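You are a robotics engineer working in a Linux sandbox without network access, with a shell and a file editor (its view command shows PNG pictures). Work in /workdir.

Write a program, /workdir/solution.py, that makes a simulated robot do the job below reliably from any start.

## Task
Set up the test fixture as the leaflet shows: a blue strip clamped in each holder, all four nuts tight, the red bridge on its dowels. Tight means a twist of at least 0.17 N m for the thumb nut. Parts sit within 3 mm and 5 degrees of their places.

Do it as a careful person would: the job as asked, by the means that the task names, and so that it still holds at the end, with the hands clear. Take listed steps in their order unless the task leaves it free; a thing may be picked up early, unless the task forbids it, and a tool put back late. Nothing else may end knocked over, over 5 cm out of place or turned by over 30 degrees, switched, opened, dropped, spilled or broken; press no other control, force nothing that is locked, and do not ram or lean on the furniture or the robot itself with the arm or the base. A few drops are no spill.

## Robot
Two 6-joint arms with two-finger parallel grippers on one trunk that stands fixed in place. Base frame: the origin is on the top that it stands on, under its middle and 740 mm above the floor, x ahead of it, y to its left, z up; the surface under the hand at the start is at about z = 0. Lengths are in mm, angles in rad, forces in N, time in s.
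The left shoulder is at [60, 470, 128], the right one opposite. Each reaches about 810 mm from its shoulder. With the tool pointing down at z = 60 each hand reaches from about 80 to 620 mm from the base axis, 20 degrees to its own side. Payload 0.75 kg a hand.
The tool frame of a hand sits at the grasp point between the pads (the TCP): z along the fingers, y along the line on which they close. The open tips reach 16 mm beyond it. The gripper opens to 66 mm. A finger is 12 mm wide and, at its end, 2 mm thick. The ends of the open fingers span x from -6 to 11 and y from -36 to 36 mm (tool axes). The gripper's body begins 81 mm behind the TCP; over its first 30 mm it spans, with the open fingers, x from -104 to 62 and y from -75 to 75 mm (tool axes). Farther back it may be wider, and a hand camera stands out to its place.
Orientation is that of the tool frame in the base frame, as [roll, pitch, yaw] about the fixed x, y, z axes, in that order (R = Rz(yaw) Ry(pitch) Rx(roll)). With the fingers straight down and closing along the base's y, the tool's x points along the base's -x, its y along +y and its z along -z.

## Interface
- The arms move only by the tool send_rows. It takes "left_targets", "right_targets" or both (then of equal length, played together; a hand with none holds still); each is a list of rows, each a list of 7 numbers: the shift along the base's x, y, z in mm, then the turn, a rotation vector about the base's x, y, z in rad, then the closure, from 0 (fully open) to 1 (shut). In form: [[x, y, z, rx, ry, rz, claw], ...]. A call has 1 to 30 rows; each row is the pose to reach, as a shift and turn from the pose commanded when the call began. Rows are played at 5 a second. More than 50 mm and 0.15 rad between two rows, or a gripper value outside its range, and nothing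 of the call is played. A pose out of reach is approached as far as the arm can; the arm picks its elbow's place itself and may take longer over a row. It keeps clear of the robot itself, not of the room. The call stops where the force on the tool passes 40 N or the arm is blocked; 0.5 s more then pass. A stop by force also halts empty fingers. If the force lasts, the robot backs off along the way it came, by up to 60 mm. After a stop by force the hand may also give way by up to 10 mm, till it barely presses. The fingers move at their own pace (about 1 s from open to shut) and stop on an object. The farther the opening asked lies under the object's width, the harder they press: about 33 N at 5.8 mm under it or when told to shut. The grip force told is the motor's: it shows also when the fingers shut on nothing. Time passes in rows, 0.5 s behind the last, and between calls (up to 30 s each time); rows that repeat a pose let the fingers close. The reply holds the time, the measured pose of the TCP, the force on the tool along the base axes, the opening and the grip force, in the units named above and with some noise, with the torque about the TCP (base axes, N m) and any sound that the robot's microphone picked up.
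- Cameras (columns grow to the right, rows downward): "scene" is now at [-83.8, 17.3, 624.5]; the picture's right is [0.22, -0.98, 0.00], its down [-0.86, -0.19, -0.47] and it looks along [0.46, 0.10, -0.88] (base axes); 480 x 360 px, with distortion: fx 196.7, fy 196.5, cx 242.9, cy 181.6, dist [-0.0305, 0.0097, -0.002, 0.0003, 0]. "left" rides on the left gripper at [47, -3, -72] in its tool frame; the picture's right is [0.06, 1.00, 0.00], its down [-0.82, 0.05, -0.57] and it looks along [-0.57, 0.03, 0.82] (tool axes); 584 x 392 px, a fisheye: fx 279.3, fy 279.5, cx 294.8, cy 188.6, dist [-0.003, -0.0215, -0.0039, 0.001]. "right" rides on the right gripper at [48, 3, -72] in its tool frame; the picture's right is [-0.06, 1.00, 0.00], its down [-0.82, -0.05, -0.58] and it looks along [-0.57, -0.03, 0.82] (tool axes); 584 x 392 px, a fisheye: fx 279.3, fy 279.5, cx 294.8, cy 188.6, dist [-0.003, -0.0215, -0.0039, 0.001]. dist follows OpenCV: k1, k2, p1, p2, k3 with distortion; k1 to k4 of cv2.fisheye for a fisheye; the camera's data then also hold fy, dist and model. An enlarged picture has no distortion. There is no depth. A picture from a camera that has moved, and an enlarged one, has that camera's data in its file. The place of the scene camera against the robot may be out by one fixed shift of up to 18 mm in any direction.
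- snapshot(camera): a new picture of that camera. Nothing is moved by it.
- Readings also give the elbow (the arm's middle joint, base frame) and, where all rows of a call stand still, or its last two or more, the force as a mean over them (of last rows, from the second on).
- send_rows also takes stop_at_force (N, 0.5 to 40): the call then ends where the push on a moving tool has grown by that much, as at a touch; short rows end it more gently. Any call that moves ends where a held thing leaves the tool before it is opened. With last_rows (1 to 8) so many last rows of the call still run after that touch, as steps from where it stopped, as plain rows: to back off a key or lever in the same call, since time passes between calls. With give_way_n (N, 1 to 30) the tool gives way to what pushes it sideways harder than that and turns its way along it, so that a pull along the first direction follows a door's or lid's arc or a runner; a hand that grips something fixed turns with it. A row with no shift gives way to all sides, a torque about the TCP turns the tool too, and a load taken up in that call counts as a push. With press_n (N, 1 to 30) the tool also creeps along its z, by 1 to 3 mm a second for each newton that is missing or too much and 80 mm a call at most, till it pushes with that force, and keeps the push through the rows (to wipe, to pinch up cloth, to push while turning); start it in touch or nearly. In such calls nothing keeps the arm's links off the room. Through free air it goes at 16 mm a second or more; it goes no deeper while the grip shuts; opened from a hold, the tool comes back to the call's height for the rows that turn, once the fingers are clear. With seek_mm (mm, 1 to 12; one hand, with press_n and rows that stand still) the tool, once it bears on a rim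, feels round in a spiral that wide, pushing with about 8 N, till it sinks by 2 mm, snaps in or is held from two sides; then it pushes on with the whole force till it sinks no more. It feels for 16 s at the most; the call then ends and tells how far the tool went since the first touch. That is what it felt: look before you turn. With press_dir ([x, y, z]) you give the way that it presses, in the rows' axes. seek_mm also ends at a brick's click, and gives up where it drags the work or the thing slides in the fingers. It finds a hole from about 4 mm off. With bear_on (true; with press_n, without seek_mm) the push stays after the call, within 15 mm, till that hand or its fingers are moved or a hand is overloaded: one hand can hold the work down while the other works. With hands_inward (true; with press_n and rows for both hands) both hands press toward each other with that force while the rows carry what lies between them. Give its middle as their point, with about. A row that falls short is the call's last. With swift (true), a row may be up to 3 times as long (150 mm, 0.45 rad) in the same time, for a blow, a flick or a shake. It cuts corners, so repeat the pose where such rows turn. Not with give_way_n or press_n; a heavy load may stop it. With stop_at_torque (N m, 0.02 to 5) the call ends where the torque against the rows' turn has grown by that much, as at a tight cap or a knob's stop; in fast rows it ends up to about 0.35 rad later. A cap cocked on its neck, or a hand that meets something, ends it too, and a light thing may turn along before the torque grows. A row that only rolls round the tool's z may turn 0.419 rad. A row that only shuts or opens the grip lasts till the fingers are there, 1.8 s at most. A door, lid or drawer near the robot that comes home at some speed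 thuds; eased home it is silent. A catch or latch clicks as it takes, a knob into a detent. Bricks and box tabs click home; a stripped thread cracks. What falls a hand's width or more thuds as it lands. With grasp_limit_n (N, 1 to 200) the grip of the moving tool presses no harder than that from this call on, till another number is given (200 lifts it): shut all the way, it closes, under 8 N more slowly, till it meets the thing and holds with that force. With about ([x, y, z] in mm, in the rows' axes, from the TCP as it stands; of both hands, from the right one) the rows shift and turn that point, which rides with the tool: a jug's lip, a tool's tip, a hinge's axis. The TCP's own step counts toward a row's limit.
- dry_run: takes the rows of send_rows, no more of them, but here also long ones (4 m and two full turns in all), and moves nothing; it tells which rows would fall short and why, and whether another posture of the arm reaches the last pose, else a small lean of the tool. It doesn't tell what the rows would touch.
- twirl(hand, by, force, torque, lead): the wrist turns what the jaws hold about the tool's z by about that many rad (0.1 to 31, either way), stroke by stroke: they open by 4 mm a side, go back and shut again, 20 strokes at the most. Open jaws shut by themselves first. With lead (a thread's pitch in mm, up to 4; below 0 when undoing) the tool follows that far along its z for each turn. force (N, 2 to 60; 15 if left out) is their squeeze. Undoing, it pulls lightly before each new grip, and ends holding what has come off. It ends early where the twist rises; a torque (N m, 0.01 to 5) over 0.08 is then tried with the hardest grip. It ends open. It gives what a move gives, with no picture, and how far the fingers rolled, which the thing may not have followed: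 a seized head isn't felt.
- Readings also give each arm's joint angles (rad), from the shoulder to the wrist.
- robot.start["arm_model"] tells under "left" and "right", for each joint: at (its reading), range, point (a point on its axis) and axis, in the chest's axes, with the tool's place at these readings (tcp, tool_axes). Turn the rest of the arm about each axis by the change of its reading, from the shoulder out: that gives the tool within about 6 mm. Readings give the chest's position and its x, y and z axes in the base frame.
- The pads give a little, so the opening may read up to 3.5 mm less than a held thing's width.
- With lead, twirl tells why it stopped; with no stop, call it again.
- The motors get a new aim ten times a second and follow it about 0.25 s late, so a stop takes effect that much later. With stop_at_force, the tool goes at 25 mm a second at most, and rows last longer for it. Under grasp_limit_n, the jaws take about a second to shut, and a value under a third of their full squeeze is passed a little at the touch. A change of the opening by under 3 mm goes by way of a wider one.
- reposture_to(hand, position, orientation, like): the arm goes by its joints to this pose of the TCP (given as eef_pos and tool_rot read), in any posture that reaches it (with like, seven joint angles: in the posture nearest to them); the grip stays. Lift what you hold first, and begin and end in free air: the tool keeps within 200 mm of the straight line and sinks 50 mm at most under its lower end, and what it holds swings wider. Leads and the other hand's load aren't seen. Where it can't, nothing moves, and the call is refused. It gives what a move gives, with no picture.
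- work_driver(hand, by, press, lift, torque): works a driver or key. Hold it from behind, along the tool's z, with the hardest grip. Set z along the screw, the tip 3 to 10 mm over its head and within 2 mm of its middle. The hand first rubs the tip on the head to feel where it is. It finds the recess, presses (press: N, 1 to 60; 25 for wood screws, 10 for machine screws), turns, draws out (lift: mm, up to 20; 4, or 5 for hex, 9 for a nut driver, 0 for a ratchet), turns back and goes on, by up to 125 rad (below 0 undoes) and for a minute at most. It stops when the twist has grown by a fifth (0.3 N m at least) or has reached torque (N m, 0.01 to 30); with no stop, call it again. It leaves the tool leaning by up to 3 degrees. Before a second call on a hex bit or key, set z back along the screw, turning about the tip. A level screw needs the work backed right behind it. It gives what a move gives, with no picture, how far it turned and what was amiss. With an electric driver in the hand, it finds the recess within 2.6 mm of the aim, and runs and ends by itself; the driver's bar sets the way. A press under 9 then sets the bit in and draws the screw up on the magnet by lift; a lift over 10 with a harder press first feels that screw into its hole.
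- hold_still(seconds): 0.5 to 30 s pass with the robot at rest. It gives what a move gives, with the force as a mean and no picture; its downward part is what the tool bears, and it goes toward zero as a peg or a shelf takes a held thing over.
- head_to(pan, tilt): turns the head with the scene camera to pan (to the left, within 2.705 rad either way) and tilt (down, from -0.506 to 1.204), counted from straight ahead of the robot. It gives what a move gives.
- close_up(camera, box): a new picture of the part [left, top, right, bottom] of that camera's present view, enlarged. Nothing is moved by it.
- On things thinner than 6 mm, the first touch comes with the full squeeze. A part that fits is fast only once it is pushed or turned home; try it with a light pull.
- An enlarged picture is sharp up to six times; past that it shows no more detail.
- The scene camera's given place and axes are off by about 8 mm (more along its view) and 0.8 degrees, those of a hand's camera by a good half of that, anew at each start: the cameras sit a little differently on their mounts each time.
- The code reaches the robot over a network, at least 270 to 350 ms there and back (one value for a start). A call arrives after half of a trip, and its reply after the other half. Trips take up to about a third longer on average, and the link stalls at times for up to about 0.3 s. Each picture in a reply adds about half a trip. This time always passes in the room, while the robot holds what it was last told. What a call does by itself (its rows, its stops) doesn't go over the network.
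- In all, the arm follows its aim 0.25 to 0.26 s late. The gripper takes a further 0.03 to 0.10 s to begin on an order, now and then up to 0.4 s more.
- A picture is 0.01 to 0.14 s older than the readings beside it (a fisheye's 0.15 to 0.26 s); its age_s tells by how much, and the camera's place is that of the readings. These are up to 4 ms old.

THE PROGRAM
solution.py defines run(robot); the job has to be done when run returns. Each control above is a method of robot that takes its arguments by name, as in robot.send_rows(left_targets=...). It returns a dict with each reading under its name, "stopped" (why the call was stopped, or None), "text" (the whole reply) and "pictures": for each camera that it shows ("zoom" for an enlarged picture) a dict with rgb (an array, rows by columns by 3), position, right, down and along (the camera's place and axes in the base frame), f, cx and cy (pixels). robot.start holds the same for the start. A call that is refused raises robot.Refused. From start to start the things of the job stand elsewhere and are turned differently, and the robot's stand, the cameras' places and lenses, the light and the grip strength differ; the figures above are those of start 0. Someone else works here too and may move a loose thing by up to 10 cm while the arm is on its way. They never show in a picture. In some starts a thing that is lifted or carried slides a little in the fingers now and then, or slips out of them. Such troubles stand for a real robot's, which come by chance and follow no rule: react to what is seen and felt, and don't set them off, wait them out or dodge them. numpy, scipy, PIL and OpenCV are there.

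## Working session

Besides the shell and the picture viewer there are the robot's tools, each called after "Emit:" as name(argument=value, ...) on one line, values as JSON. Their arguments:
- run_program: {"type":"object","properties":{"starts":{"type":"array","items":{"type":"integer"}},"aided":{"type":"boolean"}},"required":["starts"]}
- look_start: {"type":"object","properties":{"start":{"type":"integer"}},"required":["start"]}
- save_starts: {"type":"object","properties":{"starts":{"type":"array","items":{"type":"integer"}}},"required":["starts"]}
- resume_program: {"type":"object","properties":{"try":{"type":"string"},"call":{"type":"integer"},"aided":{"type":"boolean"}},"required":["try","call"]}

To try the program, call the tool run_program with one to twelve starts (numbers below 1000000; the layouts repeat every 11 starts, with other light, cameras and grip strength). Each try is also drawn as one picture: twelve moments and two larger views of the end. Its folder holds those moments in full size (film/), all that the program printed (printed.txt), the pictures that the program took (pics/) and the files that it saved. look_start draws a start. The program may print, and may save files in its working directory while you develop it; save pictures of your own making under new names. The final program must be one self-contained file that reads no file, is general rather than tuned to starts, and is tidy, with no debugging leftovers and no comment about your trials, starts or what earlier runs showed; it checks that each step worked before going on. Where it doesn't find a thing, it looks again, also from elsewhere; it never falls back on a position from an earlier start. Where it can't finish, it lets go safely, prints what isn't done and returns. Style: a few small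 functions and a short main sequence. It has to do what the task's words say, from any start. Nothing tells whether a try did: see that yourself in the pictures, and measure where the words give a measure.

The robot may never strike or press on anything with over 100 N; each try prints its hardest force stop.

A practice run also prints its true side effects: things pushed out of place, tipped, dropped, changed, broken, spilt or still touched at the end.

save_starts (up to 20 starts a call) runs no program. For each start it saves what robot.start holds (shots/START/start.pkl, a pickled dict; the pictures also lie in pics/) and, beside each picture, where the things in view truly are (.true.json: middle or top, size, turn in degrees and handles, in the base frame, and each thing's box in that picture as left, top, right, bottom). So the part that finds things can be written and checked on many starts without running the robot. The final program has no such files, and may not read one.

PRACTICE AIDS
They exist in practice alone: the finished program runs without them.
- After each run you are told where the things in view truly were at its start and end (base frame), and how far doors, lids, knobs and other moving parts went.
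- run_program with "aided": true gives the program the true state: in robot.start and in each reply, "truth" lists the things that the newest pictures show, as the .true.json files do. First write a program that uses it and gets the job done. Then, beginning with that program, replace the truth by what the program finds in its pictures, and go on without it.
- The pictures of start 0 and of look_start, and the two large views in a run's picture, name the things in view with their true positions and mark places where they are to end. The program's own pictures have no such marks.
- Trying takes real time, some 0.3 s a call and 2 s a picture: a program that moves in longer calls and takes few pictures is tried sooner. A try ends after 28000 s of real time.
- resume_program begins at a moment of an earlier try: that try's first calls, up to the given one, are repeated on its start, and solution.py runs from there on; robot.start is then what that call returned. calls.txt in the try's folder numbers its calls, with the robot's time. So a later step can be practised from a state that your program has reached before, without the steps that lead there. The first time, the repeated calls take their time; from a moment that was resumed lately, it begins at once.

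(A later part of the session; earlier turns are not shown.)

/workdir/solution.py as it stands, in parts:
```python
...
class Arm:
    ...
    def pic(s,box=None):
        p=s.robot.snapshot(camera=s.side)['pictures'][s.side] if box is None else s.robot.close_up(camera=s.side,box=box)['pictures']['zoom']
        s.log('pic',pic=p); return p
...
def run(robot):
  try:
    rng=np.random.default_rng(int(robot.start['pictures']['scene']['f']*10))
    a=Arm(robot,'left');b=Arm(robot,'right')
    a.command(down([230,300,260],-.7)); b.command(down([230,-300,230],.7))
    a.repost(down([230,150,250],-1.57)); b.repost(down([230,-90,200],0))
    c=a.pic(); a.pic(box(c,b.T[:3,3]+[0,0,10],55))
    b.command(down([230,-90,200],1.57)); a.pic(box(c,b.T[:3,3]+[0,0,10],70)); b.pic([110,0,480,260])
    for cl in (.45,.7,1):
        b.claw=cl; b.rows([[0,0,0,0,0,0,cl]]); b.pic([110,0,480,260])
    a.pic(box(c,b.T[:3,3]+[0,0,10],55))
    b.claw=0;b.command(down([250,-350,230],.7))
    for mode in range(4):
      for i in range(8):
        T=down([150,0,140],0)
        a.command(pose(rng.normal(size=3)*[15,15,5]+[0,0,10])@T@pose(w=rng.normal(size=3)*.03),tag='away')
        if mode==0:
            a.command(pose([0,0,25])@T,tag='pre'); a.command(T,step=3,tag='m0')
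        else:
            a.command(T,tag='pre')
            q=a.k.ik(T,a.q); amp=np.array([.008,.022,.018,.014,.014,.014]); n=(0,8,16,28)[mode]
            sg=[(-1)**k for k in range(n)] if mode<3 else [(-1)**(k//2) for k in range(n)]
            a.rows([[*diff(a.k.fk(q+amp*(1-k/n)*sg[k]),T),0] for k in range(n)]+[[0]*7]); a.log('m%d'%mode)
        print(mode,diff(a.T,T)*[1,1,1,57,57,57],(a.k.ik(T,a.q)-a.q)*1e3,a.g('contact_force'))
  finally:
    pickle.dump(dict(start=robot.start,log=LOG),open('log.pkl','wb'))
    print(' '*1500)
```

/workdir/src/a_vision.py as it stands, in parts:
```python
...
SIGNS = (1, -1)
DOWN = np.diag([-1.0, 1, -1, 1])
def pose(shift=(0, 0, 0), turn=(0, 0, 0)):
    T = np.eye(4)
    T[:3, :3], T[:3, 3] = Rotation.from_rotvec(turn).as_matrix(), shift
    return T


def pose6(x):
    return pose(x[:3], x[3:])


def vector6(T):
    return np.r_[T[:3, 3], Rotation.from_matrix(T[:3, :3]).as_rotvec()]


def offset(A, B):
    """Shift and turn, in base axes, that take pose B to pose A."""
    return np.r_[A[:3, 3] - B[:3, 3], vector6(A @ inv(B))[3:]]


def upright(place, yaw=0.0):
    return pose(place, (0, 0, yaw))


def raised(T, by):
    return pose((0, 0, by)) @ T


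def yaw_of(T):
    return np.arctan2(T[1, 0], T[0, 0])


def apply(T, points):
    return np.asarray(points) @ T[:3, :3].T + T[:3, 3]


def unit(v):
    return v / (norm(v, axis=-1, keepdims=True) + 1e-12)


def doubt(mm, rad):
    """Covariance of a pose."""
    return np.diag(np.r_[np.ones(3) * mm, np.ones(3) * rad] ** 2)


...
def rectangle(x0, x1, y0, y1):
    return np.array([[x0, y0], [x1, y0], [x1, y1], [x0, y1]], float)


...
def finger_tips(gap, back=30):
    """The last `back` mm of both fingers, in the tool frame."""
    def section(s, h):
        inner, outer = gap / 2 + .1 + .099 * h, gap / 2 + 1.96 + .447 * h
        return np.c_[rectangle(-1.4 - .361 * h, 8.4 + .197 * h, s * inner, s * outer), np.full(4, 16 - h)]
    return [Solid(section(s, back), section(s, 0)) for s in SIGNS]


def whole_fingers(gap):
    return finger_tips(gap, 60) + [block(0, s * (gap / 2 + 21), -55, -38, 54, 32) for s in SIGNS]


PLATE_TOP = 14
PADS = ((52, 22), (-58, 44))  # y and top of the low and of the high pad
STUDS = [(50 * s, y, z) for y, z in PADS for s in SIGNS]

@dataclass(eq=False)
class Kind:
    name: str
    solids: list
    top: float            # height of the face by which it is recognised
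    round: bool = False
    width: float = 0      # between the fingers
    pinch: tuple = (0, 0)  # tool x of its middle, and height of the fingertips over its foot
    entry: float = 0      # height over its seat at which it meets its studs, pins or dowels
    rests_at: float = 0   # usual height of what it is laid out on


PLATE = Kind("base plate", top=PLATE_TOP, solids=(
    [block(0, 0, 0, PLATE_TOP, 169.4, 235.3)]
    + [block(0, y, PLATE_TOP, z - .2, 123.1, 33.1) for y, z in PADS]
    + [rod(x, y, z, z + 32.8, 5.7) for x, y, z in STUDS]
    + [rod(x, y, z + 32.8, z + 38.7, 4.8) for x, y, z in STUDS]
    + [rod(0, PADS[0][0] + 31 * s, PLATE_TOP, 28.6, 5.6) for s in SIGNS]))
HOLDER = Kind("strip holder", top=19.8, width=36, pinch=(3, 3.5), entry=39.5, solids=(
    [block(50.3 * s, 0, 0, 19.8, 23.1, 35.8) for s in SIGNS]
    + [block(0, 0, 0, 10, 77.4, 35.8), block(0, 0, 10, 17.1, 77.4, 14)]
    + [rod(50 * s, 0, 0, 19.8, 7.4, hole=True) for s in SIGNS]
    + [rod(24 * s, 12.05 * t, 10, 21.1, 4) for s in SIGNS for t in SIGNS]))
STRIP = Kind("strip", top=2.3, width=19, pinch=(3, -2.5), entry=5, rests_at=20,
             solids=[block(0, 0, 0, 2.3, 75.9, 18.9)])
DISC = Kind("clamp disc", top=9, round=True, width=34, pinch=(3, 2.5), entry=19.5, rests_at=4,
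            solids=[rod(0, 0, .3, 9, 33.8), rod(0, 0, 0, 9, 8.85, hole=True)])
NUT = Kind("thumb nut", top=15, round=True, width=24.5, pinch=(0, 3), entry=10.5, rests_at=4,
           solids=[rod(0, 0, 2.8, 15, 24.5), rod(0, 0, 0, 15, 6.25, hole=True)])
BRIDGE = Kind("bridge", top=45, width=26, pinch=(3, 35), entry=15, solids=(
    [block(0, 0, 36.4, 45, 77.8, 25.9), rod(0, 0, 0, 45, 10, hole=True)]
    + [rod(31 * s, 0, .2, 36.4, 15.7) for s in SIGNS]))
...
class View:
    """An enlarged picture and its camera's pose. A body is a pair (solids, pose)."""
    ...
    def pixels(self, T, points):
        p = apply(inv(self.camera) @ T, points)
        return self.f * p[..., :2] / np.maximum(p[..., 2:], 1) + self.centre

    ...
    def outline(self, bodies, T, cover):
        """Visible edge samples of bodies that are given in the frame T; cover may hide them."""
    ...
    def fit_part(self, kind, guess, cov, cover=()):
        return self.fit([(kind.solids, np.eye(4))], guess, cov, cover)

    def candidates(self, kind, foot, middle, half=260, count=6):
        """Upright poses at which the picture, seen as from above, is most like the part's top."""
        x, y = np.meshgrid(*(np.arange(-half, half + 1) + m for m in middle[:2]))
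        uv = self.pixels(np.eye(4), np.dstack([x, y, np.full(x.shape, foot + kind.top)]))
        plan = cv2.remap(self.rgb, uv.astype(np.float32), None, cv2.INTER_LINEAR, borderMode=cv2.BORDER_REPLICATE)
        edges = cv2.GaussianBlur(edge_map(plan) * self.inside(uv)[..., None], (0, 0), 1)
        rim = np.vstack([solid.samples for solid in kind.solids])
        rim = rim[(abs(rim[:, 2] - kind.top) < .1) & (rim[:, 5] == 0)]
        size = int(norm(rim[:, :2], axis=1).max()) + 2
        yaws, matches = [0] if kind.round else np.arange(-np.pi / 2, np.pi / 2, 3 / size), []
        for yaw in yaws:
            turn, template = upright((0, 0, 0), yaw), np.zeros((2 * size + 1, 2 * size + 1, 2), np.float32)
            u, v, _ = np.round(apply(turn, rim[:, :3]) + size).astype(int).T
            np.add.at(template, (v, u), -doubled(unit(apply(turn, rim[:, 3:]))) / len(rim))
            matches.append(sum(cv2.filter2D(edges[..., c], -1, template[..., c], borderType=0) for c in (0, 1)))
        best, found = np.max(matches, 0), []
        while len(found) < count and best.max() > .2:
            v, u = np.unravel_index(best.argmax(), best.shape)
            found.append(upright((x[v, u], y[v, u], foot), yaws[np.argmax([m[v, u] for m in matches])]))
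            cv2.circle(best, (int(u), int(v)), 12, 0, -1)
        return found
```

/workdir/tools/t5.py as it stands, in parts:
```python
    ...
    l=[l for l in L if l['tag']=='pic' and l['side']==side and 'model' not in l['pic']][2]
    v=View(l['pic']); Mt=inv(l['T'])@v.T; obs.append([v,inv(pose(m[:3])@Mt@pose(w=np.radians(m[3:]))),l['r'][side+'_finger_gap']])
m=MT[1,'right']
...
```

```bash
cd /workdir; python3 - <<'EOF'
p='src/a_vision.py'; s=open(p).read()
s=s.replace("""    rests_at: float = 0   # usual height of what it is laid out on
""","""    rests_at: float = 0   # usual height of what it is laid out on
    span: float = 0       # from its middle to the farthest hole or end that has to fit
    colour: object = None  # test on red, green and blue, for a shape that is not telling enough
""")
s=s.replace('entry=39.5, solids','entry=39.5, span=50, solids').replace("""entry=5, rests_at=20,
             solids""","""entry=5, rests_at=20, span=24,
             colour=lambda r, g, b: b > 1.08 * r, solids""").replace("""entry=15, solids=(""","""entry=15, span=31,
              colour=lambda r, g, b: r > 1.5 * g, solids=(""")
s=s.replace("""            matches.append(sum(cv2.filter2D(edges[..., c], -1, template[..., c], borderType=0) for c in (0, 1)))
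""","""            match = correlate(edges[..., 0], template[..., 0]) + correlate(edges[..., 1], template[..., 1])
            if kind.colour:
                face = cv2.fillConvexPoly(np.zeros(template.shape[:2]), cv2.convexHull(np.c_[u, v]), 1)
                match *= correlate(kind.colour(*cv2.split(plan)), face / face.sum()) > .5
            matches.append(match)
""")
s=s.replace("""@dataclass
class Fit:""","""def correlate(image, template):
    return cv2.filter2D(image.astype(np.float32), -1, template, borderType=cv2.BORDER_CONSTANT)


@dataclass
class Fit:""")
open(p,'w').write(s)
EOF
cat > src/b_arm.py <<'EOF'


# ---------------------------------------------------------------- the arms

JOINTS = [0, 1, 3, 4, 5, 6]
OPENING = 66
FINGERTIP = 16
HAND_BOX = [110, 0, 480, 260]


class Trouble(Exception):
    """A step did not work."""


class Arm:
    """One arm, moved in true poses: it learns by how much its readings and its camera's mount are off."""

    def __init__(self, robot, side):
        self.robot, self.side, self.sign = robot, side, 1 if side == "left" else -1
        self.reply, self.opening = robot.start, OPENING
        model, chest = robot.start["arm_model"][side], robot.start["chest position"]
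        self.zero, self.axes = np.array(model["at"])[JOINTS], unit(np.array(model["axis"])[JOINTS])
        self.points = np.array(model["point"])[JOINTS] + chest
        self.tool = pose(np.add(model["tcp"], chest), Rotation.from_matrix(model["tool_axes"]).inv().as_rotvec())
        self.given_mount = None
        self.errors = np.zeros(15)  # of the six joints, the camera's mount and the place of the base
        self.cov = np.diag(np.repeat([.007, .04, 4, .008, 16, 1], [3, 3, 3, 3, 2, 1]) ** 2)

    def read(self, name):
        return np.array(self.reply[f"{self.side}_{name}"])

    def reading(self):
        return pose(self.read("eef_pos"), Rotation.from_euler("xyz", self.read("tool_rot")).as_rotvec())

    def chain(self, angles):
        """The tool's pose and its Jacobian."""
        T, axes, points = np.eye(4), [], []
        for axis, point, turn in zip(self.axes, self.points, angles - self.zero):
            axes.append(T[:3, :3] @ axis)
            points.append(apply(T, point))
            T = T @ pose(point, axis * turn) @ pose(-point)
        T = T @ self.tool
        return T, np.c_[np.cross(axes, T[:3, 3] - points), axes].T

    def angles(self, T):
        angles = self.read("joint angles")[JOINTS]
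        for _ in range(40):
            now, J = self.chain(angles)
            step = solve(J, offset(T, now))
            angles = angles + step * .3 / max(.3, abs(step).max())
            if abs(step).max() < 1e-4:
                break
        return angles

    def true_pose(self, errors=None):
        errors = self.errors if errors is None else errors
        return pose(errors[12:]) @ self.chain(self.angles(self.reading()) + errors[:6])[0]

    def reading_for(self, goal):
        return self.chain(self.angles(pose(-self.errors[12:]) @ goal) - self.errors[:6])[0]

    def mount(self, errors):
        return self.given_mount @ pose6(errors[6:12])

    def fingers(self):
        return whole_fingers(self.read("finger_gap")), self.true_pose()

    def heading(self, place):
        """The yaw with an unturned wrist."""
        return np.arctan2(place[1] - self.points[0, 1], place[0] - self.points[0, 0])

    def look(self):
        view = View(self.robot.close_up(camera=self.side, box=HAND_BOX)["pictures"]["zoom"])
        self.given_mount = inv(self.reading()) @ view.camera
        view.camera = self.true_pose() @ self.mount(self.errors)
        return view

    def learn(self, view, bodies, predict, cover, least):
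        """A Kalman step from bodies whose pose before the camera should be predict(errors)."""
        self.cov[:6, :6] += np.diag(np.repeat([.0007, .0015], 3) ** 2)
        expected = predict(self.errors)
        H = np.stack([vector6(inv(expected) @ predict(self.errors + d)) / 1e-5 for d in np.eye(15) * 1e-5], 1)
        spread = H @ self.cov @ H.T
        fit = view.fit(bodies, view.camera @ expected, 1.5 * spread + doubt(.7, .003), cover)
        if fit.score < least:
            return False
        gain = self.cov @ H.T @ inv(spread + 4 * fit.cov)
        self.errors = self.errors + gain @ vector6(inv(view.camera @ expected) @ fit.pose)
        self.cov = self.cov - gain @ (spread + 4 * fit.cov) @ gain.T
        view.camera = self.true_pose() @ self.mount(self.errors)
        return True

    def learn_mount(self, view):
        tips = [(finger_tips(OPENING), np.eye(4))]
        return self.learn(view, tips, lambda errors: inv(self.mount(errors)), (), .3)

    def learn_place(self, view, bench, cover=()):
        def plate(errors):
            return inv(self.true_pose(errors) @ self.mount(errors)) @ bench.plate
        return self.learn(view, bench.built, plate, [self.fingers(), *cover], .35)

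    def rows_to(self, goal, step):
        """Rows along a straight line; the yaw never passes through facing away from the bench's middle."""
        inward = upright((0, 0, 0), -self.sign * np.pi / 2)
        start, end = self.reading(), self.reading_for(goal)
        a, b = (Rotation.from_matrix((inward.T @ T @ DOWN)[:3, :3]).as_euler("xyz") for T in (start, end))
        shift = end[:3, 3] - start[:3, 3]
        count = int(min(28, max(norm(shift) / step, norm(b - a) / .13))) + 1
        rows = []
        for share in np.arange(1, count + 1) / count:
            turned = inward @ pose(turn=Rotation.from_euler("xyz", a + share * (b - a)).as_rotvec()) @ DOWN
            rows.append([*(share * shift), *offset(turned, start)[3:]])
        return rows

    def targets(self, rows):
        claw = 1 - self.opening / OPENING
        return {f"{self.side}_targets": [[float(v) for v in (*row, claw)] for row in rows]}

    def send(self, rows, **options):
        self.reply = self.robot.send_rows(**self.targets([*rows, rows[-1]]), **options)
        if self.reply["stopped"]:
            raise Trouble(self.reply["stopped"])

    def move(self, goal, step=25):
        self.send(self.rows_to(goal, step))

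    def nudge(self, goal, down=0.0, gain=.7):
        """Goes down by so much, and part of the way to the goal sideways and in turn."""
        now = self.true_pose()
        change = gain * offset(self.reading_for(raised(goal, now[2, 3] - goal[2, 3])), self.reading())
        change += offset(self.reading_for(raised(now, -down)), self.reading())
        count = int(norm(change[:3]) / 3) + 1
        self.send([change * (k + 1) / count for k in range(count)])

    def grip(self, opening):
        self.opening = min(opening, OPENING)
        self.send([np.zeros(6)])

    def reaches(self, *goals):
        rows = [self.rows_to(goal, 50)[-1] for goal in goals]
        return "short" not in self.robot.dry_run(**self.targets(rows))["text"]

    def rise(self, height):
        for _ in range(3):
            now = self.true_pose()
            if now[2, 3] > height - 8:
                break
            self.move(raised(now, height - now[2, 3]), step=15)

    def route(self, goal, height):
        """Waypoints over the fixture and round the camera's mast."""
        a, b = (raised(T, max(0, height - T[2, 3])) for T in (self.true_pose(), goal))
        ahead = [pose((140 - T[0, 3], 0, 0)) @ T for T in (a, b) if T[0, 3] < 50 and abs(T[1, 3]) < 220]
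        return [*ahead, b] if norm(a[:2, 3] - b[:2, 3]) > 40 else [b]

    def travel(self, goal, height=130):
        self.rise(height)
        for waypoint in self.route(goal, height):
            self.move(waypoint)
        if goal[2, 3] < height:
            self.move(goal, step=12)

    def park(self):
        self.travel(upright((260, 400 * self.sign, 220), -.4 * self.sign) @ DOWN)
EOF
cat > src/c_job.py <<'EOF'


# ---------------------------------------------------------------- the bench

class Bench:
    """Where the base plate is, what is built on it so far, and where loose parts were last seen."""

    def __init__(self, robot):
        self.robot, self.camera = robot, None
        self.built, self.loose = [(PLATE.solids, np.eye(4))], {}
        self.plate = self.find_plate()

    def look(self, middle, half):
        scene = View(self.robot.start["pictures"]["scene"])
        corners = scene.pixels(np.eye(4), np.c_[rectangle(-half, half, -half, half) + middle[:2], np.zeros(4)])
        corners = corners.clip(0, np.array(scene.rgb.shape[1::-1]) - 1)
        box = np.r_[corners.min(0), corners.max(0)].tolist()
        view = View(self.robot.close_up(camera="scene", box=box)["pictures"]["zoom"])
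        if self.camera is not None:
            view.camera = self.camera
        return view

    def find_plate(self):
        for middle in ((150, 0), (200, 220), (200, -220)):
            for guess in self.look(middle, 200).candidates(PLATE, 0, middle, half=200, count=2):
                view = self.look(guess[:2, 3], 130)
                fit = max((view.fit_part(PLATE, guess @ upright((0, 0, 0), yaw), doubt((5, 5, 12), .015))
                           for yaw in (0, np.pi)), key=lambda f: f.score)
                if fit.score > .55:
                    plate = upright((*fit.pose[:2, 3], 0), yaw_of(fit.pose))
                    self.camera = plate @ inv(fit.pose) @ view.camera
                    return plate
        raise Trouble("the base plate is not to be seen")

    def cover(self):
        return [(solids, self.plate @ B) for solids, B in self.built]

    def find(self, view, kind, middle, half, cover=()):
        """Poses of the loose parts of this kind in a view."""
        found = []
        taken = [T for solids, T in self.cover() if solids is kind.solids]
        for guess in view.candidates(kind, kind.rests_at, middle, half):
            if all(norm(guess[:2, 3] - T[:2, 3]) > 15 for T in found + taken):
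                fit = view.fit_part(kind, guess, doubt((2, 2, 3), (.01, .01, .04)), cover)
                if fit.score > .52 and all(norm(fit.pose[:2, 3] - T[:2, 3]) > 15 for T in found + taken):
                    found.append(fit.pose)
        return found

    def survey(self, kinds):
        middles = [(120, 250 * s) for s in SIGNS]
        views = [self.look(middle, 210) for middle in middles]
        for kind in kinds:
            self.loose[kind] = [T for view, m in zip(views, middles) for T in self.find(view, kind, m, 250)]


# ---------------------------------------------------------------- the steps

def misfit(kind, T, goal):
    """The greatest sideways distance between the part's holes or ends in the two poses."""
    ends = [(kind.span * s, 0, 0) for s in SIGNS]
    return norm((apply(T, ends) - apply(goal, ends))[:, :2], axis=1).max()


def facing(kind, T, yaw):
    """The same part's pose, counted with the yaw nearest to the given one."""
    turn = yaw - yaw_of(T)
    return T @ upright((0, 0, 0), turn if kind.round else np.pi * round(turn / np.pi))


def grasp(kind, part, lean=0.0):
    x, z = kind.pinch
    return part @ pose((0, 0, z), (0, lean, 0)) @ DOWN @ pose((-x, 0, -FINGERTIP))


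def choose_grasp(arm, kind, part):
    heading = arm.heading(part[:3, 3])
    yaws = heading + np.array([0, .6, -.6, 1.2, -1.2]) if kind.round else [heading if kind is BRIDGE else 0]
    for lean in (0, .15, -.15, .3, -.3, .45):
        for yaw in yaws:
            goal = grasp(kind, facing(kind, part, yaw), lean)
            if arm.reaches(*arm.route(goal, 130), goal):
                return facing(kind, part, yaw), lean
    raise Trouble("it is out of reach")


def approach(arm, goal, close_enough, tries=8):
    """Comes down on the goal in small corrections, as the joints stick."""
    for _ in range(tries):
        over = arm.true_pose()[2, 3] - goal[2, 3]
        if over < 1 and close_enough():
            return True
        arm.nudge(goal, down=.85 * over if over > .5 else min(0, over + 1))
    return False


def pick(arm, bench, kind, part):
    arm.opening = OPENING
    part, lean = choose_grasp(arm, kind, part)
    arm.travel(raised(grasp(kind, part, lean), 70))
    found = bench.find(arm.look(), kind, part[:2, 3], 150, [arm.fingers()])
    if not found:
        raise Trouble("it is not where it was")
    part = facing(kind, min(found, key=lambda T: norm(T[:2, 3] - part[:2, 3])), yaw_of(part))
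    arm.opening = kind.width + 16
    arm.move(raised(grasp(kind, part, lean), 28), step=10)
    fit = arm.look().fit_part(kind, part, doubt(1.5, (.01, .01, .02)), [arm.fingers()])
    if fit.score < .5:
        raise Trouble("it has been moved")
    goal = grasp(kind, facing(kind, upright(fit.pose[:3, 3], yaw_of(fit.pose)), yaw_of(part)), lean)
    approach(arm, goal, lambda: misfit(kind, arm.true_pose(), goal) < .8)
    arm.grip(0)
    if abs(arm.read("finger_gap") - kind.width) > 4.5:
        raise Trouble("the fingers missed it")
    return inv(goal) @ facing(kind, fit.pose, yaw_of(part))


def see_held(arm, bench, kind, held):
    view = arm.look()
    arm.learn_place(view, bench, [(kind.solids, arm.true_pose() @ held)])
    fit = view.fit_part(kind, arm.true_pose() @ held, doubt((2, .5, 2), (.02, .05, .01)), [arm.fingers()])
    if fit.score < .4:
        raise Trouble("it is not to be seen in the hand")
    return inv(arm.true_pose()) @ facing(kind, fit.pose, yaw_of(arm.true_pose() @ held))


def place(arm, bench, kind, seat, held):
    seat = facing(kind, seat, arm.heading(seat[:3, 3]) if kind is BRIDGE else -.6 * arm.sign * kind.round)
    below = (seat @ inv(held))[2, 3] - seat[2, 3]
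    arm.travel(raised(seat @ inv(held), kind.entry + 12), height=112 + below)
    held = see_held(arm, bench, kind, held)
    goal = seat @ inv(held)
    approach(arm, raised(goal, kind.entry + 3), lambda: misfit(kind, arm.true_pose() @ held, seat) < .5)
    held = see_held(arm, bench, kind, held)
    goal = seat @ inv(held)
    pushed = 0
    for _ in range(30):
        over = arm.true_pose()[2, 3] - goal[2, 3]
        if pushed > 10:
            break
        arm.nudge(goal, down=3, gain=.7 if over > kind.entry - 2 else .3)
        pushed = max(0, pushed + 3 - over + arm.true_pose()[2, 3] - goal[2, 3])
        print("   ", offset(arm.true_pose() @ held, seat) * [1, 1, 1, 57, 57, 57], round(pushed, 1), arm.read("contact_force"))
    see_held(arm, bench, kind, held)
    arm.nudge(goal, down=-pushed * .7, gain=0)
    if kind is NUT:
        for _ in range(3):
            arm.reply = arm.robot.twirl(hand=arm.side, by=20, lead=1, torque=.25)
            print(arm.reply["text"], offset(arm.true_pose() @ held, seat))
            arm.look()
            if arm.reply["stopped"]:
                break
    arm.grip(kind.width + 9)
    arm.move(raised(arm.true_pose(), 40), step=8)
    view = arm.look()
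    arm.learn_place(view, bench, [(kind.solids, seat)])
    fit = view.fit_part(kind, seat, doubt(2, .03), [arm.fingers(), *bench.cover()])
    print("seated", kind.name, offset(fit.pose, seat) * [1, 1, 1, 57, 57, 57], fit.score)
    bench.built.append((kind.solids, inv(bench.plate) @ seat))


SEATS = ([(HOLDER, pose((0, y, z))) for y, z in PADS]
         + [(STRIP, pose((0, y, z + 17.2))) for y, z in PADS]
         + [(DISC, pose((x, y, z + 20))) for x, y, z in STUDS]
         + [(NUT, pose((x, y, z + 29))) for x, y, z in STUDS]
         + [(BRIDGE, upright((0, PADS[0][0], PLATE_TOP), np.pi / 2))])


def calibrate(arm, bench):
    for shift, yaw in (((45, 40, 175), .7), ((60, 20, 160), 2.2), ((25, 0, 150), 0)):
        arm.travel(upright(bench.plate[:3, 3] + np.multiply(shift, (1, arm.sign, 1)), -yaw * arm.sign) @ DOWN)
        view = arm.look()
        print(arm.learn_mount(view), arm.learn_place(view, bench), arm.errors)


def run(robot):
    arms, arm = [Arm(robot, side) for side in ("right", "left")], None
    bench = Bench(robot)
    bench.survey({kind for kind, _ in SEATS})
    for kind, seat in SEATS:
        parts = sorted(bench.loose[kind], key=lambda T: abs(T[1, 3]))
        part, bench.loose[kind] = parts[0], parts[1:]
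        if arm is not arms[int(part[1, 3] > 0)]:
            if arm:
                arm.park()
            arm = arms[int(part[1, 3] > 0)]
            calibrate(arm, bench)
        print("=====", kind.name, part[:3, 3])
        try:
            place(arm, bench, kind, bench.plate @ seat, pick(arm, bench, kind, part))
        except Trouble as trouble:
            print("TROUBLE", trouble)
EOF
cat > src/z_dev.py <<'EOF'


# ---- development wrapper
import pickle as _pk, time as _time, sys as _sys
np.set_printoptions(precision=2, suppress=True, linewidth=200)
_run, _fit, _N, _LOG, _ARMS = run, View.fit, [0], [], {}
_ainit = Arm.__init__
def _ai(self, robot, side):
    _ainit(self, robot, side); _ARMS[side] = self
Arm.__init__ = _ai
def _dfit(self, bodies, guess, cov, cover=()):
    f = _fit(self, bodies, guess, cov, cover)
    name = next((k.name for k in (PLATE, HOLDER, STRIP, DISC, NUT, BRIDGE) if k.solids is bodies[0][0]), "fingers")
    print(f"      fit {name} score {f.score:.2f} size {f.size:.0f} d", offset(f.pose, guess) * [1, 1, 1, 57.3, 57.3, 57.3], "at", f.pose[:3, 3])
    if not hasattr(self, "_im"):
        self._im, self._k, self._n = cv2.resize(self.rgb[..., ::-1], None, fx=1.5, fy=1.5, interpolation=cv2.INTER_CUBIC), 0, _N[0]
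    P = self.outline(bodies, f.pose, cover)[:, :3]
    for u in np.round((self.pixels(f.pose, P) + .5) * 1.5 - .5).astype(int):
        self._im[u[1], u[0]] = [(0, 0, 255), (0, 255, 0), (255, 0, 255), (255, 255, 0)][self._k % 4]
    self._k += 1
    cv2.imwrite(f"fit_{self._n:04d}.png", self._im)
    _LOG.append(dict(call="fit", n=self._n, name=name, camera=self.camera.copy(), guess=guess, cov=cov, fit=vars(f), who=_sys._getframe(2).f_code.co_name))
    return f
View.fit = _dfit
class _Spy:
    def __init__(s, r): s._r, s.start, s.Refused = r, r.start, r.Refused
    def __getattr__(s, name):
        def call(**k):
            r = getattr(s._r, name)(**k); _N[0] += 1
            _LOG.append(dict(call=name, n=_N[0], args=k, reply=r))
            side = next((x for x in ("left", "right") if x + "_targets" in k or k.get("hand") == x), None)
            who = ">".join(_sys._getframe(i).f_code.co_name for i in (3, 2))
            if name == "dry_run": print(f"  #{_N[0]} dry", r["text"][:200])
            elif side:
                a = _ARMS[side]; a.reply = r; T = a.true_pose()
                print(f"  #{_N[0]} t{r['time']:.0f} {who} {side[0]}", np.array(k.get(side + "_targets", [[0] * 3])[-1][:3]).round(1), "->", T[:3, 3].round(1), Rotation.from_matrix((T @ DOWN)[:3, :3]).as_euler("xyz", degrees=True).round(1), "F", r[side + "_contact_force"], "gap", r[side + "_finger_gap"], r[side + "_gripper_force"], r["stopped"] or "", *[l for l in r["text"].split("\n") if not l.startswith(("left_", "right_", "left joints", "right joints", "chest", "head", "time"))])
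            else: print(f"  #{_N[0]} {name} {who}")
            return r
        return call
def run(robot):
    try:
        _run(_Spy(robot))
    except Exception:
        import traceback; traceback.print_exc(file=_sys.stdout)
    finally:
        _pk.dump(dict(start=robot.start, log=_LOG), open("log.pkl", "wb"))
        print(" " * 2500)
EOF
cat > build.sh <<'EOF'
#!/bin/bash
cd /workdir
if [ "$1" = final ]; then cat src/a_vision.py src/b_arm.py src/c_job.py > solution.py; else cat src/a_vision.py src/b_arm.py src/c_job.py src/z_dev.py $1 > solution.py; fi
cat src/a_vision.py src/b_arm.py src/c_job.py > tools/sol.py
python3 -c "import solution"
EOF
chmod +x build.sh; ./build.sh
```

```text
(no output)
```

Emit:
run_program(starts=[4,2,5], aided=true)

```text
start 4: the program ran to its end; ended at 1005 s after 443 calls; force stops 0; side effects: none; picture: runs/007_start4/film.png
truly, at the start (base frame, mm): strip holder middle [46.0, 222.0, 11.0], turned -80.0 degrees; test strip middle [233.0, 303.0, 21.0], turned -91.0 degrees; clamp disc middle [113.0, -145.0, 9.0], turned -95.0 degrees; clamp disc middle [108.0, -205.0, 9.0], turned -95.0 degrees; strip holder middle [73.0, 308.0, 11.0], turned -92.0 degrees; test strip middle [232.0, 253.0, 21.0], turned -91.0 degrees; clamp disc middle [103.0, -265.0, 9.0], turned -95.0 degrees; clamp disc middle [99.0, -324.0, 9.0], turned -95.0 degrees; shadow bridge middle [262.0, -155.0, 23.0], turned -95.0 degrees; thumb nut middle [47.0, -140.0, 12.0], turned -95.0 degrees; thumb nut middle [42.0, -199.0, 12.0], turned -95.0 degrees; thumb nut middle [38.0, -259.0, 12.0], turned -95.0 degrees; thumb nut middle [33.0, -319.0, 12.0], turned -95.0 degrees; strip rest middle [233.0, 278.0, 10.0], turned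 -91.0 degrees; strip carton middle [540.0, 560.0, 23.0], turned -83.0 degrees; clamp tray middle [74.0, -232.0, 5.0], turned -95.0 degrees
truly, at the end (base frame, mm): strip holder middle [131.0, 102.0, 33.0], turned -89.0 degrees; test strip middle [130.0, -7.0, 45.0], turned -90.0 degrees; clamp disc middle [177.0, 64.0, 30.0], turned -171.0 degrees; clamp disc middle [79.0, 102.0, 46.0], turned -135.0 degrees; strip holder middle [73.0, 308.0, 11.0], turned -92.0 degrees; test strip middle [133.0, 102.0, 42.0], turned -90.0 degrees; clamp disc middle [180.0, -9.0, 50.0], turned -133.0 degrees; clamp disc middle [80.0, -8.0, 50.0], turned -132.0 degrees; shadow bridge middle [262.0, -155.0, 23.0], turned -95.0 degrees; thumb nut middle [180.0, 102.0, 64.0], turned -173.0 degrees; thumb nut middle [80.0, 102.0, 64.0], turned 100.0 degrees; thumb nut middle [180.0, -8.0, 86.0], turned 83.0 degrees; thumb nut middle [80.0, -8.0, 84.0], turned 133.0 degrees; clamp tray middle [74.0, -232.0, 5.0], turned -95.0 degrees; strip rest middle [233.0, 278.0, 10.0], turned -91.0 degrees; leaflet middle [440.0, -1.0, 133.0], turned -87.0 degrees

start 2: the program ran to its end; ended at 1311 s after 512 calls; force stops 0; side effects: none; picture: runs/007_start2/film.png
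truly, at the start (base frame, mm): strip holder middle [178.0, -186.0, 11.0], turned 89.0 degrees; test strip middle [30.0, -234.0, 21.0], turned 113.0 degrees; clamp disc middle [186.0, 206.0, 9.0], turned 84.0 degrees; clamp disc middle [192.0, 265.0, 9.0], turned 84.0 degrees; strip holder middle [261.0, -269.0, 11.0], turned 86.0 degrees; test strip middle [10.0, -188.0, 21.0], turned 113.0 degrees; clamp disc middle [198.0, 325.0, 9.0], turned 84.0 degrees; clamp disc middle [205.0, 385.0, 9.0], turned 84.0 degrees; shadow bridge middle [-36.0, 119.0, 23.0], turned 71.0 degrees; thumb nut middle [251.0, 199.0, 12.0], turned 84.0 degrees; thumb nut middle [258.0, 258.0, 12.0], turned 84.0 degrees; thumb nut middle [264.0, 318.0, 12.0], turned 84.0 degrees; thumb nut middle [270.0, 378.0, 12.0], turned 84.0 degrees; clamp tray middle [227.0, 292.0, 5.0], turned 84.0 degrees
truly, at the end (base frame, mm): strip holder middle [120.0, -52.0, 33.0], turned 90.0 degrees; test strip middle [119.0, 58.0, 62.0], turned 91.0 degrees; clamp disc middle [70.0, -51.0, 46.0], turned 100.0 degrees; clamp disc middle [170.0, -52.0, 48.0], turned 102.0 degrees; strip holder middle [119.0, 58.0, 55.0], turned 91.0 degrees; test strip middle [123.0, -52.0, 42.0], turned 90.0 degrees; clamp disc middle [69.0, 58.0, 68.0], turned 96.0 degrees; clamp disc middle [170.0, 59.0, 68.0], turned 33.0 degrees; shadow bridge middle [120.0, -52.0, 37.0], turned 90.0 degrees; thumb nut middle [70.0, -52.0, 64.0], turned 175.0 degrees; thumb nut middle [170.0, -52.0, 63.0], turned 164.0 degrees; thumb nut middle [70.0, 58.0, 86.0], turned -12.0 degrees; thumb nut middle [170.0, 58.0, 84.0], turned -148.0 degrees; strip rest middle [20.0, -211.0, 10.0], turned 113.0 degrees; leaflet middle [-200.0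, 78.0, 133.0], turned 91.0 degrees; clamp tray middle [234.0, 296.0, 5.0], turned 84.0 degrees

start 5: the program ran to its end; ended at 590 s after 338 calls; force stops 0; side effects: none; picture: runs/007_start5/film.png
truly, at the start (base frame, mm): strip holder middle [76.0, 223.0, 11.0], turned -59.0 degrees; test strip middle [270.0, 318.0, 21.0], turned -112.0 degrees; clamp disc middle [115.0, -139.0, 9.0], turned -96.0 degrees; clamp disc middle [109.0, -199.0, 9.0], turned -96.0 degrees; strip holder middle [71.0, 344.0, 11.0], turned -77.0 degrees; test strip middle [251.0, 272.0, 21.0], turned -112.0 degrees; clamp disc middle [103.0, -258.0, 9.0], turned -96.0 degrees; clamp disc middle [97.0, -318.0, 9.0], turned -96.0 degrees; shadow bridge middle [194.0, -219.0, 23.0], turned -92.0 degrees; thumb nut middle [50.0, -132.0, 12.0], turned -96.0 degrees; thumb nut middle [44.0, -192.0, 12.0], turned -96.0 degrees; thumb nut middle [38.0, -252.0, 12.0], turned -96.0 degrees; thumb nut middle [32.0, -312.0, 12.0], turned -96.0 degrees; strip carton middle [540.0, 560.0, 23.0], turned -83.0 degrees; strip rest middle [260.0, 295.0, 10.0], turned -112.0 degrees; gear carton middle [540.0, 820.0, 35.0], turned -97.0 degrees
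truly, at the end (base frame, mm): strip holder middle [130.0, 102.0, 33.0], turned -90.0 degrees; test strip middle [130.0, -9.0, 45.0], turned -90.0 degrees; clamp disc middle [161.0, 74.0, 30.0], turned -75.0 degrees; clamp disc middle [80.0, 102.0, 46.0], turned -140.0 degrees; strip holder middle [71.0, 344.0, 11.0], turned -77.0 degrees; test strip middle [139.0, 103.0, 42.0], turned -90.0 degrees; clamp disc middle [180.0, -8.0, 50.0], turned -139.0 degrees; clamp disc middle [80.0, -8.0, 50.0], turned -136.0 degrees; shadow bridge middle [194.0, -219.0, 23.0], turned -92.0 degrees; thumb nut middle [180.0, 102.0, 64.0], turned 93.0 degrees; thumb nut middle [44.0, -192.0, 12.0], turned -96.0 degrees; thumb nut middle [38.0, -252.0, 12.0], turned -96.0 degrees; thumb nut middle [32.0, -312.0, 12.0], turned -96.0 degrees; leaflet middle [371.0, -47.0, 133.0], turned -96.0 degrees; strip rest middle [260.0, 295.0, 10.0], turned -112.0 degrees; clamp tray middle [74.0, -225.0, 5.0], turned -96.0 degrees
```

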